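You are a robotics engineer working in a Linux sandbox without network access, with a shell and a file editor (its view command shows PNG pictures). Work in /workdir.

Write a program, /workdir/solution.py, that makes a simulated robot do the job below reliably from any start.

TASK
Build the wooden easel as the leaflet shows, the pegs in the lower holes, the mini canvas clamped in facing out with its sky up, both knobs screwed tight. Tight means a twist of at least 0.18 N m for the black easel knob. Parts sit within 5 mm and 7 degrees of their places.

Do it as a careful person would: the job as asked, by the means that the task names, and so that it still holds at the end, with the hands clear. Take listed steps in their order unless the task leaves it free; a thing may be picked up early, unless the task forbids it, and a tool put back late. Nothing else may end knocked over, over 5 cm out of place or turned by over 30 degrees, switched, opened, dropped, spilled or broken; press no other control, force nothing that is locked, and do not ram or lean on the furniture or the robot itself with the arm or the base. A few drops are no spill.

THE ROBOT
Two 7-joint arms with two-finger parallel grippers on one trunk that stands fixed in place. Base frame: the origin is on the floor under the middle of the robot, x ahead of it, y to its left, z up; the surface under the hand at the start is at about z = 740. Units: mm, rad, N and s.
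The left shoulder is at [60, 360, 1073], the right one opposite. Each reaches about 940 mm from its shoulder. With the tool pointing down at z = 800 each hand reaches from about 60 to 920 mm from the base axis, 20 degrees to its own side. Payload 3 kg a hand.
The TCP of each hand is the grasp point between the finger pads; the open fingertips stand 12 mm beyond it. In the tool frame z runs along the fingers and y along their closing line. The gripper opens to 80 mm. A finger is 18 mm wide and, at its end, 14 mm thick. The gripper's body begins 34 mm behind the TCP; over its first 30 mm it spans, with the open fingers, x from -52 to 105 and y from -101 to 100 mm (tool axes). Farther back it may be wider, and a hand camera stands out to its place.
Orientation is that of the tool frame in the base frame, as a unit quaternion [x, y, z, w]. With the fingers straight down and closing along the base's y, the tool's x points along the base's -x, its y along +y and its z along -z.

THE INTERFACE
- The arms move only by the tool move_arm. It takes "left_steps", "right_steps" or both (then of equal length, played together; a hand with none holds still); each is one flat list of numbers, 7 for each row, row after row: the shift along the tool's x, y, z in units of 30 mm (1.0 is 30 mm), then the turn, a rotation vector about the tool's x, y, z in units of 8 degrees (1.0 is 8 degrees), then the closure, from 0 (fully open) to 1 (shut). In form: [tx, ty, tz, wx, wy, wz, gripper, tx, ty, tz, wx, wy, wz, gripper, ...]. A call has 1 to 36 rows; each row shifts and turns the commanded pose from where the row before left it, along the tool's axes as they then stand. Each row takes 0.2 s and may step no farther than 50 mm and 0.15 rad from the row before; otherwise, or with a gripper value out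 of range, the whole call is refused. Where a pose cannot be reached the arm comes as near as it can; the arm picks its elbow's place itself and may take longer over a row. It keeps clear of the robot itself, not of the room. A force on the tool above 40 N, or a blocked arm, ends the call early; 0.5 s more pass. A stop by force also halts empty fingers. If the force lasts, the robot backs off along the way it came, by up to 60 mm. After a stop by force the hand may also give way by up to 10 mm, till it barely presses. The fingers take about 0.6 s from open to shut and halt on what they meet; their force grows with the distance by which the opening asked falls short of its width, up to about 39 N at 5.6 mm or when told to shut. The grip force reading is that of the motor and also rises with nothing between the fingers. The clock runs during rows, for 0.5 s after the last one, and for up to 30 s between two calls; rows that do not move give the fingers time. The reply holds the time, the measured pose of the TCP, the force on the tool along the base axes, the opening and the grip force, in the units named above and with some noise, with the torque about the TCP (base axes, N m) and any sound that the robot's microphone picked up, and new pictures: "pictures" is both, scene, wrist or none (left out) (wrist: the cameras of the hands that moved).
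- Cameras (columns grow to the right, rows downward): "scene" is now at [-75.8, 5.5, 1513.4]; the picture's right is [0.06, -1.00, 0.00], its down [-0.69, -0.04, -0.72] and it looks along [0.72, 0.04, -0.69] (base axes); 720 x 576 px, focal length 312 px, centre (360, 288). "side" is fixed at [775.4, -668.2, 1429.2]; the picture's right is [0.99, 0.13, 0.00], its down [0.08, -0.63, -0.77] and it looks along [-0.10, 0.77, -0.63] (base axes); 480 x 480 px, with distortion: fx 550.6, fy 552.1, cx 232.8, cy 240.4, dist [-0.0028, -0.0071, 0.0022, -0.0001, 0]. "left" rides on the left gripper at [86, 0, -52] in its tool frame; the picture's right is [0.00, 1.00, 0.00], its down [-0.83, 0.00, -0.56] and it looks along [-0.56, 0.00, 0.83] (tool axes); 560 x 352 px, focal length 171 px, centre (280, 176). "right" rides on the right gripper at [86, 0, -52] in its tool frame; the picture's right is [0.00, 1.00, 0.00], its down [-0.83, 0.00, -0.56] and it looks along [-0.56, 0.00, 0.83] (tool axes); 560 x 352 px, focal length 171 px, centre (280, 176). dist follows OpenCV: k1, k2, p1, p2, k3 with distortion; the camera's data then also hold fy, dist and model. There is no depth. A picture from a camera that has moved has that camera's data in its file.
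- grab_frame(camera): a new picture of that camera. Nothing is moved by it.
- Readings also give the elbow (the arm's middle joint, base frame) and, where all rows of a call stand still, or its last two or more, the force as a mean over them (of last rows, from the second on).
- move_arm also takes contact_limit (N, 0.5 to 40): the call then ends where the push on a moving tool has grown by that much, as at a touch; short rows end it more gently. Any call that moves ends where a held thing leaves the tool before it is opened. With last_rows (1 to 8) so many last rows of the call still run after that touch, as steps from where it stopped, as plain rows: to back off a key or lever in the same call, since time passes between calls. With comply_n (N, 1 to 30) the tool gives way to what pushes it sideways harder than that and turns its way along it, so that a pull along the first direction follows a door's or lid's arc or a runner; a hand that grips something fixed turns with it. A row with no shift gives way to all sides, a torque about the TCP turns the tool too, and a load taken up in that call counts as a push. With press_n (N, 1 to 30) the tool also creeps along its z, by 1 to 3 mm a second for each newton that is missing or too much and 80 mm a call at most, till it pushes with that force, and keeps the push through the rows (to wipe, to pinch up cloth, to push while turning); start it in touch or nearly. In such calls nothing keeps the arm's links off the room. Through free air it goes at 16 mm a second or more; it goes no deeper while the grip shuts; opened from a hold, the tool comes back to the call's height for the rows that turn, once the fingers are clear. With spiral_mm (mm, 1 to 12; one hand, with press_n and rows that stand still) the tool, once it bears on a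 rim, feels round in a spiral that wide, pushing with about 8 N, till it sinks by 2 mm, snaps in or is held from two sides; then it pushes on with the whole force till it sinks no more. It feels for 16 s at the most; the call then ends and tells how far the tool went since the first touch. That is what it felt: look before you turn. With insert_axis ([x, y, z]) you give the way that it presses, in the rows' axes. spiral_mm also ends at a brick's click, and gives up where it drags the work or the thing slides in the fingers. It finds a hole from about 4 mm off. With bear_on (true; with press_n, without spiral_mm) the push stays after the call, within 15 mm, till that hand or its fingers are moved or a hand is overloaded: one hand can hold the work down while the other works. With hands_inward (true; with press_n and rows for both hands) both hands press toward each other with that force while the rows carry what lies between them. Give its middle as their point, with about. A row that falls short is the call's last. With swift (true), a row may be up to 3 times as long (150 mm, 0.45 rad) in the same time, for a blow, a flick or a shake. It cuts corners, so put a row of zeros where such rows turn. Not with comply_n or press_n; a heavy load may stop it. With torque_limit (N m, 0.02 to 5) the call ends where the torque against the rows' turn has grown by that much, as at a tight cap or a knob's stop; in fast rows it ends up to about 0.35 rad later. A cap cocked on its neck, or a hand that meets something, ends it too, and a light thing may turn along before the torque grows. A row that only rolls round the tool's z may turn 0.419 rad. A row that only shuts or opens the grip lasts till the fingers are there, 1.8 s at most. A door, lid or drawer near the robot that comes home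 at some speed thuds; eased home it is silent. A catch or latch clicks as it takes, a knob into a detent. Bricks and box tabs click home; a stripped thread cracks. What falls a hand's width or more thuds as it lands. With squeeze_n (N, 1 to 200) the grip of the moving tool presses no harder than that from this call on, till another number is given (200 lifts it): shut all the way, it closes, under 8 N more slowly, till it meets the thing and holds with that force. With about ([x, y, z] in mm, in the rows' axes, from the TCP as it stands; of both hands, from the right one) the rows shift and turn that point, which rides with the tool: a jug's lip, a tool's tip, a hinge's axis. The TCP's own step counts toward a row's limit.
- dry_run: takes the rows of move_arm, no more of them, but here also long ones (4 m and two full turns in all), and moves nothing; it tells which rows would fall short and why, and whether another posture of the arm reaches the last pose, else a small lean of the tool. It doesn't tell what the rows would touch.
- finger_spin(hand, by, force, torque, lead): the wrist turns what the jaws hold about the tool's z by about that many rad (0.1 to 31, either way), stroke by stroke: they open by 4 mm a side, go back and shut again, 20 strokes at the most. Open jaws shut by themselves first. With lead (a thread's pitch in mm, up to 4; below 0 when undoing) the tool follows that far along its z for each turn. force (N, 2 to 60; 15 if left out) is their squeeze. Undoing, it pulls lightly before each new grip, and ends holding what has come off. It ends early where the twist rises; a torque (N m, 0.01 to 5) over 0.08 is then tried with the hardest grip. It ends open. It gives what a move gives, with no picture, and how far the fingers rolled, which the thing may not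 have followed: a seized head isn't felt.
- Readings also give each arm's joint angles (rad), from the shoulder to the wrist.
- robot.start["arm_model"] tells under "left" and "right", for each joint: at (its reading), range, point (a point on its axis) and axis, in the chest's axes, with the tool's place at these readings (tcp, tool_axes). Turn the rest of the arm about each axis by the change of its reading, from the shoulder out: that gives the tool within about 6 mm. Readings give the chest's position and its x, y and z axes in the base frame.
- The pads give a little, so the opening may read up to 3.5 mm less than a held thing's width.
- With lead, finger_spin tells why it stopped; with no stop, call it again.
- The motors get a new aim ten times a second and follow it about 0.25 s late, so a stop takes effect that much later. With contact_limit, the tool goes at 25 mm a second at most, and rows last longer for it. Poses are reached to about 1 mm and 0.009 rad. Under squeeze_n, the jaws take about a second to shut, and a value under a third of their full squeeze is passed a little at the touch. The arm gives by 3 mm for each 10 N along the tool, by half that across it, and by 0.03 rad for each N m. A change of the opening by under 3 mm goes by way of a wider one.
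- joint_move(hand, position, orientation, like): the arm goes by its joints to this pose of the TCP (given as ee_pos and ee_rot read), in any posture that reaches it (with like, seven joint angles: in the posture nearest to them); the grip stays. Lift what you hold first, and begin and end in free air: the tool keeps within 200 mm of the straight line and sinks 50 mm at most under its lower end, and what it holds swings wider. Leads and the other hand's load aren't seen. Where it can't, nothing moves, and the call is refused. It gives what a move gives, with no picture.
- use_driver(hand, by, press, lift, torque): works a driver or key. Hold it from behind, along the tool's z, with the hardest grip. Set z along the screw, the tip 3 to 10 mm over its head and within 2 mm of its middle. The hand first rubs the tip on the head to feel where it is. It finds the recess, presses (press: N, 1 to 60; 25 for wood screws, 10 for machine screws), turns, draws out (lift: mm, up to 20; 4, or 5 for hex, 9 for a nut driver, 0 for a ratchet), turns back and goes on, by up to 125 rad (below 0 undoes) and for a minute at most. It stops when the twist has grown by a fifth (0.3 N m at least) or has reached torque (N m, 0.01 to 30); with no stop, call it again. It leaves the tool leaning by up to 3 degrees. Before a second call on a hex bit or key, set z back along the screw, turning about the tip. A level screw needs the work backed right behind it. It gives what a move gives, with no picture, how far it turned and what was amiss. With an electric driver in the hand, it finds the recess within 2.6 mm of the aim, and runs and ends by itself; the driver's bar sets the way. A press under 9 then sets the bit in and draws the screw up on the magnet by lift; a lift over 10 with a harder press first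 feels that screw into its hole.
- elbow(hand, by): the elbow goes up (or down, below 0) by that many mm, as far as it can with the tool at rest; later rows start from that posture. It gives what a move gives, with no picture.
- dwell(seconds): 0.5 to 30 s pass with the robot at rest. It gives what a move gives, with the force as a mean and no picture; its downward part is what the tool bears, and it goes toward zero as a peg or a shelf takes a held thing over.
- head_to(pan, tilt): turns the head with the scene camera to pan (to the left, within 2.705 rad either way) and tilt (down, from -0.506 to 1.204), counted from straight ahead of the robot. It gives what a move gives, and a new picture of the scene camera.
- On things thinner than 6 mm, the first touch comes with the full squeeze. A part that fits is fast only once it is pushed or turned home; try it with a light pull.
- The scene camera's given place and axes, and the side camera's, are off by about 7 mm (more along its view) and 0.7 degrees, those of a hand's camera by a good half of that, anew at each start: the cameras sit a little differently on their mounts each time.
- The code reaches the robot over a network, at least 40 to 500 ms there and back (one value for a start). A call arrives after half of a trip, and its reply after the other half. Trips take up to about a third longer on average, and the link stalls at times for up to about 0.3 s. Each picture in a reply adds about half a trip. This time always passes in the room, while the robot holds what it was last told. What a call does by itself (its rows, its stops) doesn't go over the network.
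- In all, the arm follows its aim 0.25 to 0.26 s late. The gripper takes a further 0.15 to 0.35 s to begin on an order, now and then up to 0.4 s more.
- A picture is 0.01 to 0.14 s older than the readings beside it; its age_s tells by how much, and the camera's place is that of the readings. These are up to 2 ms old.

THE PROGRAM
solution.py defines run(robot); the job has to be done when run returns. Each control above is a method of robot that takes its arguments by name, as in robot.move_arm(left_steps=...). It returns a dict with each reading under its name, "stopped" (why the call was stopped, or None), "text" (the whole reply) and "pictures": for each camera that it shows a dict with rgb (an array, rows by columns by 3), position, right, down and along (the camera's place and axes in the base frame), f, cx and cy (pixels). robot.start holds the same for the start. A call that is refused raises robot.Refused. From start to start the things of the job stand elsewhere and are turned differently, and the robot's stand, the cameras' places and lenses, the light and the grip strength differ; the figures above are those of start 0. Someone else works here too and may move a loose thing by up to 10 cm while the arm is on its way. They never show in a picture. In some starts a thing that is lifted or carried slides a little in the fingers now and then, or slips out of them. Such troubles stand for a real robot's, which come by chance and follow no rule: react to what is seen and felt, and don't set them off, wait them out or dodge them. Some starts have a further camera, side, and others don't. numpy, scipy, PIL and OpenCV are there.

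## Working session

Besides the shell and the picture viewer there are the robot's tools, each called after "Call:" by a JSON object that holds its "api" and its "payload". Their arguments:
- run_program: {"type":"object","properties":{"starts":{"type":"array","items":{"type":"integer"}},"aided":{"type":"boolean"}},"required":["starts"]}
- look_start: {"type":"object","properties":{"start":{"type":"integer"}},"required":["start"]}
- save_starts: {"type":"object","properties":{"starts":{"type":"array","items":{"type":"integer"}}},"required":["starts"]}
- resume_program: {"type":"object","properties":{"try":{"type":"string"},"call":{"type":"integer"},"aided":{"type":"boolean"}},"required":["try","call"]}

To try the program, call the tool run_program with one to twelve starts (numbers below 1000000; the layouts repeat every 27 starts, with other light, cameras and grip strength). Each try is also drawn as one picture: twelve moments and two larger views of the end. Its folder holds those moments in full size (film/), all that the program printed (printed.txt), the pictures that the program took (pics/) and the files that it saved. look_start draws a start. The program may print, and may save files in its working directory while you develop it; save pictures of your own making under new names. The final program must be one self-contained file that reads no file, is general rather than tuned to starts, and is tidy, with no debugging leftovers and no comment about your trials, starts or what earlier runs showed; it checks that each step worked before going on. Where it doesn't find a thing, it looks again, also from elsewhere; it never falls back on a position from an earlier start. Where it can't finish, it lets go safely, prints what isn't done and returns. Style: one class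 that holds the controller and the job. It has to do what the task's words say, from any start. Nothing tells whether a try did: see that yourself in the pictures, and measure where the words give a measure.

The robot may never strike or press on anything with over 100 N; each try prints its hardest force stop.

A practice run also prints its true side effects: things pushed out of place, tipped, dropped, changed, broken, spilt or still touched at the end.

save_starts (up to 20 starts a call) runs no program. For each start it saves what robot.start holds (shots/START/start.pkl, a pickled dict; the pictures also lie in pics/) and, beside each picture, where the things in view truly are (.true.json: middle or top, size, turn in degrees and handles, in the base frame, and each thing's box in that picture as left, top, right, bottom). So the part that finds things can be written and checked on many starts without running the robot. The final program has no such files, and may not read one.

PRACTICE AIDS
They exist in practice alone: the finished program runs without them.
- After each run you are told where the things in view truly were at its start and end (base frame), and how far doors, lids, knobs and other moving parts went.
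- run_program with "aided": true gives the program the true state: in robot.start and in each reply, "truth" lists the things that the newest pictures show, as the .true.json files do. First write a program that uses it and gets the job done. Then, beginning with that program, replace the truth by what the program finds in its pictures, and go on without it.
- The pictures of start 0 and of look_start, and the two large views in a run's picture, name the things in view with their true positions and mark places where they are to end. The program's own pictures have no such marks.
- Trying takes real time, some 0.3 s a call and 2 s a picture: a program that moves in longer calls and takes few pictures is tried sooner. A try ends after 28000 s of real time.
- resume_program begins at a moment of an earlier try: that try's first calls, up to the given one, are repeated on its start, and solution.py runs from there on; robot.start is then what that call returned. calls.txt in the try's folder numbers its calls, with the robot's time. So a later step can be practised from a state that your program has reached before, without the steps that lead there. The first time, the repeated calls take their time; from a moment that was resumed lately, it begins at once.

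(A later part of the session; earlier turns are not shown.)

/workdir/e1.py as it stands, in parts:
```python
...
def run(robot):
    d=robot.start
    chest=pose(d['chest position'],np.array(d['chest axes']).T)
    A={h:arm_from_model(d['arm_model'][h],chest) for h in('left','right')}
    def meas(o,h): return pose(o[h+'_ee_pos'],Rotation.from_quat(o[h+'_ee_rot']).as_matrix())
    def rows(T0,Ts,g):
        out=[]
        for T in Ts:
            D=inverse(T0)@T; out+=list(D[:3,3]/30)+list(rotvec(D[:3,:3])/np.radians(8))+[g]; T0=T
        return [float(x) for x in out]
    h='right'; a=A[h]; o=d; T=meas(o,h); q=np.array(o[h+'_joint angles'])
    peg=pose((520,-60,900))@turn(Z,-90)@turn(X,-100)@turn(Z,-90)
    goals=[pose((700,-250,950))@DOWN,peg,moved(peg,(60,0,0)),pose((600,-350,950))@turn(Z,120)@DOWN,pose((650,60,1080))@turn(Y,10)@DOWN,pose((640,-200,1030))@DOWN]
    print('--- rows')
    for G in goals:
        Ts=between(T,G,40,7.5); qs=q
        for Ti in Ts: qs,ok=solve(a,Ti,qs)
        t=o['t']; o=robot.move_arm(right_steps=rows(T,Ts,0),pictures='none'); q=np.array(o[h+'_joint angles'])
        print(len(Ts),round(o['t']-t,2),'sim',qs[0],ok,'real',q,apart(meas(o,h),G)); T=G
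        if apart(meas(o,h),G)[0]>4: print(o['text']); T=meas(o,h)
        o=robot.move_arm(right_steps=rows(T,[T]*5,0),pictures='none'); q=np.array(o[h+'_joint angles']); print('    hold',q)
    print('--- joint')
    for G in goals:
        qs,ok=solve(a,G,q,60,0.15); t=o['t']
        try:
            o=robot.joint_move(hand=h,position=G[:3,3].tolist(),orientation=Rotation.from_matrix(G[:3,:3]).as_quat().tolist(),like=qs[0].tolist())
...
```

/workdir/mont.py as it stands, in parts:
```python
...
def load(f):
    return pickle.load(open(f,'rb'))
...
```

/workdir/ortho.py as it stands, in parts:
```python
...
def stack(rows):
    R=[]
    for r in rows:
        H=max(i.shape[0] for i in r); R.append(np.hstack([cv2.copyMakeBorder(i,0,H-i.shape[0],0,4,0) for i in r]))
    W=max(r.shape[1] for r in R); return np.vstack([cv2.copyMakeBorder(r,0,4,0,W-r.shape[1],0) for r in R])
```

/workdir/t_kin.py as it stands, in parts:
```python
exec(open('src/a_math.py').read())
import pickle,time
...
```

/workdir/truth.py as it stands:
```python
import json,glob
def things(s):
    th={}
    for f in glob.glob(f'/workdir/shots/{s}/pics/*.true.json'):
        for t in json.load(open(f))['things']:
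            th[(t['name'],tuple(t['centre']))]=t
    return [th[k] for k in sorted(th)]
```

Call:
{"api": "run_program", "payload": {"starts": [0]}}

```text
start 0: the program ran to its end; ended at 61 s after 26 calls; force stops 0; side effects: none; picture: runs/008_start0/film.png
truly, at the start (base frame, mm): easel base middle [800.0, 64.0, 770.0], turned -90.0 degrees; easel upright middle [559.0, 66.0, 748.0], turned 87.0 degrees; ledge peg middle [731.0, -98.0, 764.0], turned -132.0 degrees; easel upright middle [676.0, 37.0, 748.0], turned 91.0 degrees; ledge peg middle [798.0, -120.0, 764.0], turned -162.0 degrees; brush trough middle [586.0, 340.0, 747.0], turned -89.0 degrees; canvas ledge middle [671.0, 336.0, 751.0], turned -90.0 degrees; dark canvas clamp middle [750.0, 328.0, 751.0], turned 83.0 degrees; crown rail middle [908.0, 277.0, 746.0], turned -53.0 degrees; mini canvas middle [755.0, -250.0, 815.0], turned -110.0 degrees; black easel knob middle [612.0, -234.0, 782.0], turned -64.0 degrees; black easel knob middle [633.0, -277.0, 782.0], turned -64.0 degrees; fittings block middle [604.0, -216.0, 760.0], turned -64.0 degrees; slotted canvas block middle [755.0, -250.0, 757.0], turned -110.0 degrees; black canvas cradle middle [632.0, -467.0, 748.0], turned -90.0 degrees; black canvas cradle middle [632.0, -537.0, 748.0], turned -90.0 degrees
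truly, at the end (base frame, mm): easel base middle [800.0, 64.0, 770.0], turned -90.0 degrees; easel upright middle [559.0, 66.0, 748.0], turned 87.0 degrees; ledge peg middle [731.0, -98.0, 764.0], turned -132.0 degrees; easel upright middle [676.0, 37.0, 748.0], turned 91.0 degrees; ledge peg middle [798.0, -120.0, 764.0], turned -162.0 degrees; brush trough middle [586.0, 340.0, 747.0], turned -89.0 degrees; canvas ledge middle [671.0, 336.0, 751.0], turned -90.0 degrees; dark canvas clamp middle [750.0, 328.0, 751.0], turned 83.0 degrees; crown rail middle [908.0, 277.0, 746.0], turned -53.0 degrees; mini canvas middle [755.0, -250.0, 815.0], turned -110.0 degrees; black easel knob middle [612.0, -234.0, 782.0], turned -64.0 degrees; black easel knob middle [633.0, -277.0, 782.0], turned -64.0 degrees; fittings block middle [604.0, -216.0, 760.0], turned -64.0 degrees; slotted canvas block middle [755.0, -250.0, 757.0], turned -110.0 degrees
013592))
    hold [ 0.75  0.39 -0.06  2.33 -2.34  1.06 -0.29]
13 3.7 sim [ 0.15  0.14 -0.14  2.23  0.03  0.77 -2.09] [ True] real [ 0.13  0.14 -0.11  2.23  0.02  0.78 -2.09] (np.float64(1.417744687875784), np.float64(0.11460328574477716))
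    hold [ 0.13  0.14 -0.11  2.23  0.02  0.77 -2.09]
17 4.3 sim [ 0.63  0.76 -0.08  0.9   0.15  1.64  0.57] [ True] real [ 0.65  0.77 -0.1   0.88  0.16  1.65  0.57] (np.float64(0.8124038404635848), np.float64(0.4135530831015891))
    hold [ 0.64  0.77 -0.1   0.88  0.16  1.65  0.56]
7 2.4 sim [ 0.5   0.2  -0.25  1.92  0.06  1.02  0.23] [ True] real [ 0.48  0.2  -0.22  1.92  0.06  1.03  0.23] (np.float64(0.8124038404635533), np.float64(0.5374781129160257))
    hold [ 0.48  0.2  -0.22  1.92  0.05  1.02  0.23]
--- joint
0.24 1.6 sim [ 0.41  0.44 -0.26  1.8   0.14  0.92  0.08] [ True] real [ 0.37  0.44 -0.23  1.79  0.12  0.92  0.09] (np.float64(0.5385164807134462), np.float64(0.256234088573942)) [ 0.3 -0.4 -0.2]
[]
    after row [ 0.38  0.43 -0.23  1.79  0.12  0.94  0.09] [ 0.1 -0.3  0. ]
2.35 4.3 sim [ 1.13  0.33 -0.33  2.46 -2.23  1.08 -0.22] [ True] real [ 1.06  0.32 -0.26  2.46 -2.24  1.09 -0.24] (np.float64(0.3316624790355061), np.float64(0.34266721666928013)) [ 0.3 -0.1  0.1]
[]
    after row [ 1.07  0.3  -0.25  2.49 -2.22  1.1  -0.24] [ 0.35  0.1  -0.34]
0.18 1.4 sim [ 1.05  0.42 -0.35  2.31 -2.31  0.99 -0.22] [ True] real [ 1.02  0.41 -0.32  2.31 -2.31  0.99 -0.23] (np.float64(0.4999999999999716), np.float64(0.34266721666928557)) [ 0.   0.4 -0.3]
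[]
    after row [ 1.03  0.39 -0.32  2.34 -2.3   1.01 -0.24] [ 0.25 -0.4  -0.04]
2.37 4.3 sim [ 0.37  0.15 -0.36  2.23  0.07  0.77 -2.13] [ True] real [ 0.28  0.14 -0.27  2.23  0.06  0.77 -2.12] (np.float64(0.7874007874012013), np.float64(0.2744013019570125)) [ 0.1 -0.6 -0.5]
[]
    after row [ 0.28  0.12 -0.27  2.23  0.05  0.8  -2.12] [-0.8  0.  -0.1]
2.65 4.7 sim [ 0.69  0.77 -0.2   0.89  0.23  1.64  0.54] [ True] real [ 0.72  0.76 -0.24  0.9   0.26  1.64  0.53] (np.float64(0.3000000000000019), np.float64(0.24423827907639434)) [-0.2  0.2  0.1]
[]
    after row [ 0.71  0.78 -0.24  0.84  0.26  1.68  0.53] [-0.24 -0.8  -0.15]
1.08 2.9 sim [ 0.64  0.21 -0.4   1.92  0.1   1.03  0.2 ] [ True] real [ 0.61  0.21 -0.37  1.92  0.09  1.02  0.21] (np.float64(0.7280109889280534), np.float64(0.11459152082900122)) [ 0.  -0.7 -0.2]
[]
    after row [ 0.61  0.2  -0.37  1.91  0.08  1.05  0.22] [ 0.3 -0.2  0.1]
dict_keys(['position', 'right', 'down', 'along', 'f', 'cx', 'cy', 'age_s', 'rgb'])
```

```bash
cd /workdir && head -12 runs/008_start0/printed.txt; cat runs/008_start0/calls.txt | cut -c1-200 | head -30
```

```text
--- rows
3 1.4 sim [ 0.13  0.43  0.04  1.8  -0.02  0.91  0.18] [ True] real [ 0.13  0.43  0.04  1.8  -0.02  0.92  0.18] (np.float64(1.4071247279469974), np.float64(0.16205682887045575))
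    hold [ 0.13  0.43  0.04  1.8  -0.02  0.92  0.18]
24 5.8 sim [ 0.83  0.31 -0.04  2.47 -2.26  1.14 -0.27] [ True] real [ 0.82  0.3  -0.02  2.48 -2.26  1.15 -0.28] (np.float64(1.0198039027185575), np.float64(0.18826611292419376))
    hold [ 0.82  0.3  -0.02  2.48 -2.26  1.15 -0.28]
2 1.3 sim [ 0.76  0.39 -0.07  2.33 -2.34  1.06 -0.29] [ True] real [ 0.75  0.39 -0.06  2.33 -2.34  1.07 -0.29] (np.float64(0.9695359714832855), np.float64(0.23020486990013592))
    hold [ 0.75  0.39 -0.06  2.33 -2.34  1.06 -0.29]
13 3.7 sim [ 0.15  0.14 -0.14  2.23  0.03  0.77 -2.09] [ True] real [ 0.13  0.14 -0.11  2.23  0.02  0.78 -2.09] (np.float64(1.417744687875784), np.float64(0.11460328574477716))
    hold [ 0.13  0.14 -0.11  2.23  0.02  0.77 -2.09]
17 4.3 sim [ 0.63  0.76 -0.08  0.9   0.15  1.64  0.57] [ True] real [ 0.65  0.77 -0.1   0.88  0.16  1.65  0.57] (np.float64(0.8124038404635848), np.float64(0.4135530831015891))
    hold [ 0.64  0.77 -0.1   0.88  0.16  1.65  0.56]
7 2.4 sim [ 0.5   0.2  -0.25  1.92  0.06  1.02  0.23] [ True] real [ 0.48  0.2  -0.22  1.92  0.06  1.03  0.23] (np.float64(0.8124038404635533), np.float64(0.5374781129160257))
1 1.4 s move_arm
2 3.3 s move_arm
3 9.1 s move_arm
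4 11.0 s move_arm
5 12.3 s move_arm
6 14.2 s move_arm
7 17.9 s move_arm
8 19.8 s move_arm
9 24.1 s move_arm
10 26.0 s move_arm
11 28.4 s move_arm
12 30.2 s move_arm
13 31.8 s joint_move
14 33.3 s move_arm
15 37.6 s joint_move
16 39.1 s move_arm
17 40.5 s joint_move
18 42.0 s move_arm
19 46.3 s joint_move
20 47.8 s move_arm
21 52.5 s joint_move
22 54.0 s move_arm
23 56.9 s joint_move
24 58.6 s move_arm
25 60.2 s joint_move
26 60.6 s grab_frame
```

```bash
cd /workdir && cat > t_lay.py <<'EOF'
from truth import things
for s in range(27):
    T=things(s); g=lambda n:[(int(t['centre'][0]),int(t['centre'][1]),int(t['yaw'])) for t in T if t['name']==n]
    print(s,'B',g('easel base'),'U',g('easel upright'),'P',[p[:2] for p in g('ledge peg')],'Cr',g('crown rail'),'Cv',g('mini canvas'),'Bl',g('fittings block'))
    print('      T',g('brush trough'),'L',g('canvas ledge'),'C',g('dark canvas clamp'), [(t['name'],t['centre'][:2],t['size'],t['yaw']) for t in T if t['name'] not in ('easel base','easel upright','ledge peg','crown rail','mini canvas','fittings block','brush trough','canvas ledge','dark canvas clamp','black easel knob','slotted canvas block')][:1])
EOF
python t_lay.py
```

```text
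0 B [(800, 64, -90)] U [(559, 66, 87), (676, 37, 91)] P [(731, -98), (798, -120)] Cr [(908, 277, -53)] Cv [(755, -250, -110)] Bl [(604, -216, -64)]
      T [(586, 340, -89)] L [(671, 336, -90)] C [(750, 328, 83)] [('black canvas cradle', [632.0, -537.0], [32.0, 136.0, 16.0], -90.0)]
1 B [(781, -15, -76)] U [(581, 3, 95), (639, 3, 86)] P [(691, -288), (850, -177)] Cr [(832, 280, -92)] Cv [(806, -298, -76)] Bl [(547, -286, -91)]
      T [(588, 294, 76)] L [(690, 275, -90)] C [(772, 282, -89)] [('black canvas cradle', [632.0, -517.0], [32.0, 136.0, 16.0], -90.0)]
2 B [(777, -17, -7)] U [(573, 68, 88), (620, -6, 87)] P [(669, -202), (836, -141)] Cr [(900, 222, -55)] Cv [(797, -249, -123)] Bl [(614, -293, -86)]
      T [(608, 369, -94)] L [(695, 217, -90)] C [(784, 244, -86)] [('black canvas cradle', [632.0, -587.0], [32.0, 136.0, 16.0], -90.0)]
3 B [(778, -4, 77)] U [(576, -18, 98), (645, -15, 89)] P [(548, -209), (650, -184)] Cr [(892, 276, 91)] Cv [(737, -315, -63)] Bl [(613, -303, -84)]
      T [(585, 405, -75)] L [(698, 289, -88)] C [(820, 254, -82)] []
4 B [(754, 5, -98)] U [(591, 20, 91), (628, 0, 90)] P [(745, -166), (904, -90)] Cr [(904, 203, 88)] Cv [(864, -299, -65)] Bl [(637, -308, -55)]
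      T [(589, 270, 97)] L [(699, 293, -86)] C [(797, 282, -83)] []
5 B [(794, 25, 88)] U [(576, 27, 89), (632, 12, 91)] P [(533, -88), (584, -152)] Cr [(883, 356, -90)] Cv [(786, -275, -53)] Bl [(649, -291, -88)]
      T [(592, 309, -81)] L [(688, 286, -92)] C [(781, 300, -82)] [('black canvas cradle', [632.0, -517.0], [32.0, 136.0, 16.0], -90.0)]
6 B [(795, 28, 91)] U [(575, 24, 99), (628, 0, 90)] P [(720, -134), (773, -164)] Cr [(858, 294, 100)] Cv [(795, -309, -103)] Bl [(616, -318, -61)]
      T [(617, 289, 88)] L [(707, 285, -91)] C [(778, 270, -90)] []
7 B [(787, -18, 59)] U [(550, -63, 93), (607, -83, 93)] P [(680, -268), (940, -242)] Cr [(903, 232, -100)] Cv [(761, -271, -74)] Bl [(619, -327, -97)]
      T [(577, 255, -82)] L [(690, 308, -81)] C [(786, 254, -96)] [('black canvas cradle', [632.0, -587.0], [32.0, 136.0, 16.0], -90.0)]
8 B [(789, -11, 91)] U [(554, 37, 86), (621, 18, 86)] P [(632, -422), (782, -196)] Cr [(880, 340, -65)] Cv [(771, -315, -111)] Bl [(608, -247, -79)]
      T [(580, 294, -99)] L [(678, 290, -87)] C [(768, 289, -84)] [('black canvas cradle', [632.0, -587.0], [32.0, 136.0, 16.0], -90.0)]
9 B [(777, -30, 90)] U [(570, 1, 101), (667, 20, 91)] P [(542, -306), (898, -75)] Cr [(836, 403, 92)] Cv [(852, -265, -84)] Bl [(650, -318, -123)]
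      T [(592, 355, -83)] L [(701, 336, -83)] C [(804, 207, 79)] [('black canvas cradle', [632.0, -517.0], [32.0, 136.0, 16.0], -90.0)]
10 B [(783, 8, 102)] U [(556, 34, 86), (627, -35, 87)] P [(608, -251), (680, -175)] Cr [(858, 284, -83)] Cv [(810, -310, -65)] Bl [(675, -294, -99)]
      T [(580, 310, -97)] L [(677, 282, -88)] C [(765, 300, -81)] [('black canvas cradle', [632.0, -517.0], [32.0, 136.0, 16.0], -90.0)]
11 B [(755, 33, 90)] U [(541, 56, 92), (594, 14, 97)] P [(649, -367), (774, -192)] Cr [(883, 313, -78)] Cv [(754, -307, -92)] Bl [(608, -237, -118)]
      T [(587, 328, -88)] L [(681, 320, 93)] C [(796, 295, -88)] [('black canvas cradle', [632.0, -517.0], [32.0, 136.0, 16.0], -90.0)]
12 B [(747, -2, -97)] U [(589, -17, 89), (628, 0, 90)] P [(556, -461), (734, -423)] Cr [(898, 240, -124)] Cv [(744, -246, -115)] Bl [(619, -271, -106)]
      T [(567, 271, -89)] L [(684, 314, -95)] C [(781, 330, -97)] [('black canvas cradle', [632.0, -517.0], [32.0, 136.0, 16.0], -90.0)]
13 B [(773, -38, 91)] U [(543, 10, 86), (630, -10, 94)] P [(707, -208), (900, -312)] Cr [(867, 379, -144)] Cv [(800, -275, -90)] Bl [(608, -310, -85)]
      T [(583, 332, -98)] L [(699, 274, -86)] C [(791, 208, -90)] [('black canvas cradle', [632.0, -517.0], [32.0, 136.0, 16.0], -90.0)]
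14 B [(755, 12, -88)] U [(542, -37, 92), (614, -6, 101)] P [(665, -316), (902, -288)] Cr [(916, 301, -21)] Cv [(783, -240, -82)] Bl [(605, -275, -83)]
      T [(589, 285, -98)] L [(691, 264, -95)] C [(778, 270, -90)] []
15 B [(781, -9, -88)] U [(555, 28, 82), (664, -33, 92)] P [(588, -162), (748, -217)] Cr [(919, 298, -96)] Cv [(846, -233, -68)] Bl [(655, -277, -60)]
      T [(588, 281, 81)] L [(694, 309, -96)] C [(800, 295, -76)] []
16 B [(757, -29, 89)] U [(560, 22, 98), (647, 17, 92)] P [(632, -410), (686, -342)] Cr [(909, 352, -115)] Cv [(772, -312, -77)] Bl [(614, -289, -88)]
      T [(585, 274, -79)] L [(689, 309, -86)] C [(792, 281, -70)] [('black canvas cradle', [632.0, -587.0], [32.0, 136.0, 16.0], -90.0)]
17 B [(840, 165, -4)] U [(631, 154, 93), (685, 111, 87)] P [(699, -56), (769, -220)] Cr [(940, 396, -102)] Cv [(892, -176, -96)] Bl [(632, -203, -104)]
      T [(640, 439, -85)] L [(740, 375, -90)] C [(816, 352, -87)] []
18 B [(779, -52, -177)] U [(548, -23, 92), (613, -10, 90)] P [(678, -269), (761, -189)] Cr [(882, 359, 90)] Cv [(873, -294, -111)] Bl [(589, -264, -64)]
      T [(578, 248, -87)] L [(684, 303, -101)] C [(777, 241, 91)] [('black canvas cradle', [632.0, -587.0], [32.0, 136.0, 16.0], -90.0)]
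19 B [(785, -8, 119)] U [(564, -16, 82), (623, 6, 94)] P [(586, -205), (822, -189)] Cr [(903, 372, 68)] Cv [(761, -290, -73)] Bl [(639, -334, -107)]
      T [(577, 296, -92)] L [(697, 305, -87)] C [(775, 258, -90)] []
20 B [(753, 22, -94)] U [(560, -46, 93), (623, 4, 90)] P [(743, -139), (853, -159)] Cr [(861, 268, -90)] Cv [(796, -286, -67)] Bl [(635, -277, -126)]
      T [(587, 278, -96)] L [(684, 305, -91)] C [(788, 339, 85)] [('black canvas cradle', [632.0, -587.0], [32.0, 136.0, 16.0], -90.0)]
21 B [(777, 26, -114)] U [(565, 56, 93), (617, 32, 95)] P [(591, -173), (650, -396)] Cr [(862, 333, -90)] Cv [(810, -237, -67)] Bl [(655, -237, -94)]
      T [(589, 370, -82)] L [(695, 358, -91)] C [(787, 312, -83)] [('black canvas cradle', [632.0, -537.0], [32.0, 136.0, 16.0], -90.0)]
22 B [(757, 77, -101)] U [(577, 115, 99), (628, 100, 90)] P [(665, -91), (898, 83)] Cr [(919, 308, -65)] Cv [(775, -204, -69)] Bl [(653, -230, -91)]
      T [(606, 381, -89)] L [(695, 369, -90)] C [(799, 333, 89)] [('black canvas cradle', [632.0, -417.0], [32.0, 136.0, 16.0], -90.0)]
23 B [(774, -35, -102)] U [(554, -21, 90), (621, 32, 97)] P [(640, -189), (806, -431)] Cr [(921, 244, 69)] Cv [(791, -274, -87)] Bl [(679, -350, -95)]
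      T [(581, 314, 93)] L [(683, 309, -99)] C [(819, 256, -85)] [('black canvas cradle', [632.0, -587.0], [32.0, 136.0, 16.0], -90.0)]
24 B [(776, -20, -68)] U [(556, -47, 94), (622, 6, 91)] P [(624, -175), (665, -295)] Cr [(851, 301, 99)] Cv [(800, -300, -74)] Bl [(590, -294, -107)]
      T [(581, 287, 95)] L [(688, 262, -89)] C [(771, 237, -81)] [('black canvas cradle', [632.0, -587.0], [32.0, 136.0, 16.0], -90.0)]
25 B [(779, -23, -105)] U [(567, 2, 98), (621, 18, 90)] P [(698, -228), (740, -373)] Cr [(852, 308, -93)] Cv [(859, -313, -100)] Bl [(592, -309, -66)]
      T [(571, 321, -81)] L [(690, 333, -83)] C [(783, 287, -89)] [('black canvas cradle', [632.0, -517.0], [32.0, 136.0, 16.0], -90.0)]
26 B [(756, 5, -90)] U [(577, 71, 92), (642, 0, 90)] P [(527, 21), (880, -46)] Cr [(899, 173, -88)] Cv [(734, -252, -97)] Bl [(579, -310, -79)]
      T [(589, 326, -85)] L [(686, 268, -86)] C [(773, 330, -91)] [('black canvas cradle', [632.0, -517.0], [32.0, 136.0, 16.0], -90.0)]
```

View /workdir/v/plan0.png

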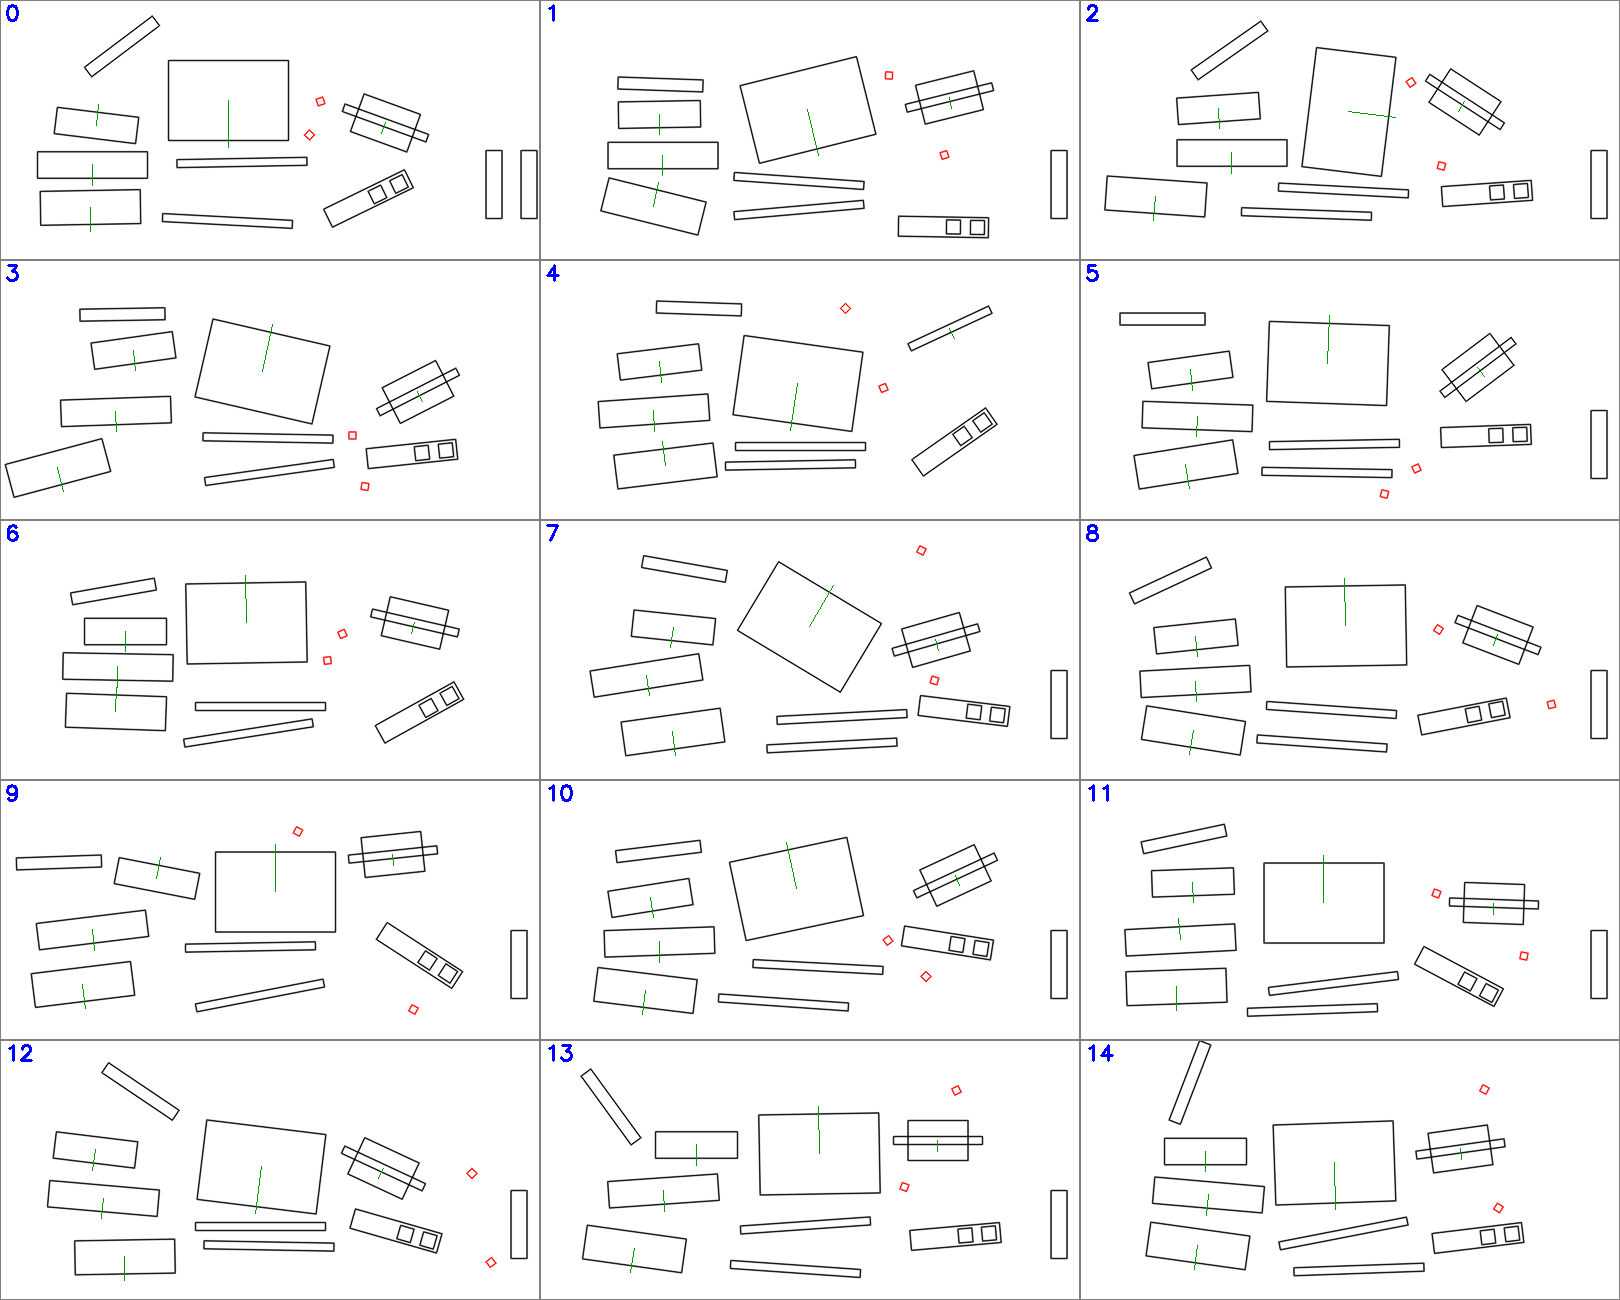

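```bash
cd /workdir && cat > t_tab.py <<'EOF'
exec(open('src/a_math.py').read())
import pickle
def ortho(p,z=740,xr=(400,1400),yr=(-1100,1100),s=0.35):
    xs=np.arange(xr[1],xr[0],-1/s); ys=np.arange(yr[1],yr[0],-1/s)
    P=np.stack(list(np.meshgrid(xs,ys,indexing='ij'))+[np.full((len(xs),len(ys)),z)],-1)-p['position']
    R=np.c_[p['right'],p['down'],p['along']]; Q=P@R
    u=(p['cx']+p['f']*Q[...,0]/Q[...,2]).astype(np.float32); v=(p['cy']+p['f']*Q[...,1]/Q[...,2]).astype(np.float32)
    im=cv2.remap(p['rgb'],u,v,cv2.INTER_LINEAR)[...,::-1].copy(); im=(255*(im/255)**.7).astype(np.uint8)
    for y in range(-1000,1001,200): cv2.line(im,(int((yr[1]-y)*s),0),(int((yr[1]-y)*s),999),(0,255,0),1); cv2.putText(im,str(y),(int((yr[1]-y)*s)+2,12),0,.4,(0,0,255))
    for x in range(500,1401,200): cv2.line(im,(0,int((xr[1]-x)*s)),(999,int((xr[1]-x)*s)),(0,255,0),1); cv2.putText(im,str(x),(2,int((xr[1]-x)*s)),0,.4,(0,0,255))
    return im
ims=[]
for s in(0,17,22,2,12,9,3,18):
    d=pickle.load(open(f'shots/{s}/start.pkl','rb')); im=ortho(d['pictures']['scene']); cv2.putText(im,str(s),(60,40),0,1,(0,255,255),2); ims.append(im)
    print(s,d['chest position'],d['left_ee_pos'],d['right_ee_pos'],d['head pan, tilt'],list(d['pictures']))
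cv2.imwrite('v/a.png',np.vstack([np.hstack(ims[i:i+2]) for i in range(0,8,2)]))
EOF
python t_tab.py
```

```text
0 [0.1, -0.0, 1073.0] [541.9, 322.1, 1087.0] [642.1, -201.8, 1027.2] [0.061, 0.761] ['scene', 'right', 'left', 'side']
17 [-0.0, 0.1, 1072.8] [509.4, 296.7, 1023.2] [479.0, -76.3, 1046.4] [0.173, 0.766] ['scene', 'right', 'left', 'side']
22 [-0.1, -0.0, 1072.8] [466.3, 215.5, 1076.0] [548.9, -114.3, 1041.2] [0.089, 0.761] ['scene', 'right', 'left', 'side']
2 [-0.0, 0.1, 1073.0] [607.7, 263.8, 1074.8] [491.9, -274.6, 1004.9] [0.061, 0.784] ['scene', 'right', 'left', 'side']
12 [0.1, 0.0, 1073.0] [537.8, 299.9, 1060.6] [554.8, -209.7, 1051.2] [-0.087, 0.794] ['scene', 'right', 'left', 'side']
9 [-0.0, -0.0, 1073.0] [494.1, 239.7, 1066.0] [571.8, -291.0, 1091.5] [0.03, 0.77] ['scene', 'right', 'left', 'side']
3 [-0.1, -0.1, 1073.0] [480.5, 191.5, 1060.9] [521.4, -208.3, 1066.2] [0.035, 0.766] ['scene', 'right', 'left', 'side']
18 [-0.0, -0.1, 1073.0] [498.6, 251.4, 1022.2] [560.8, -225.9, 999.4] [0.098, 0.808] ['scene', 'right', 'left', 'side']
```

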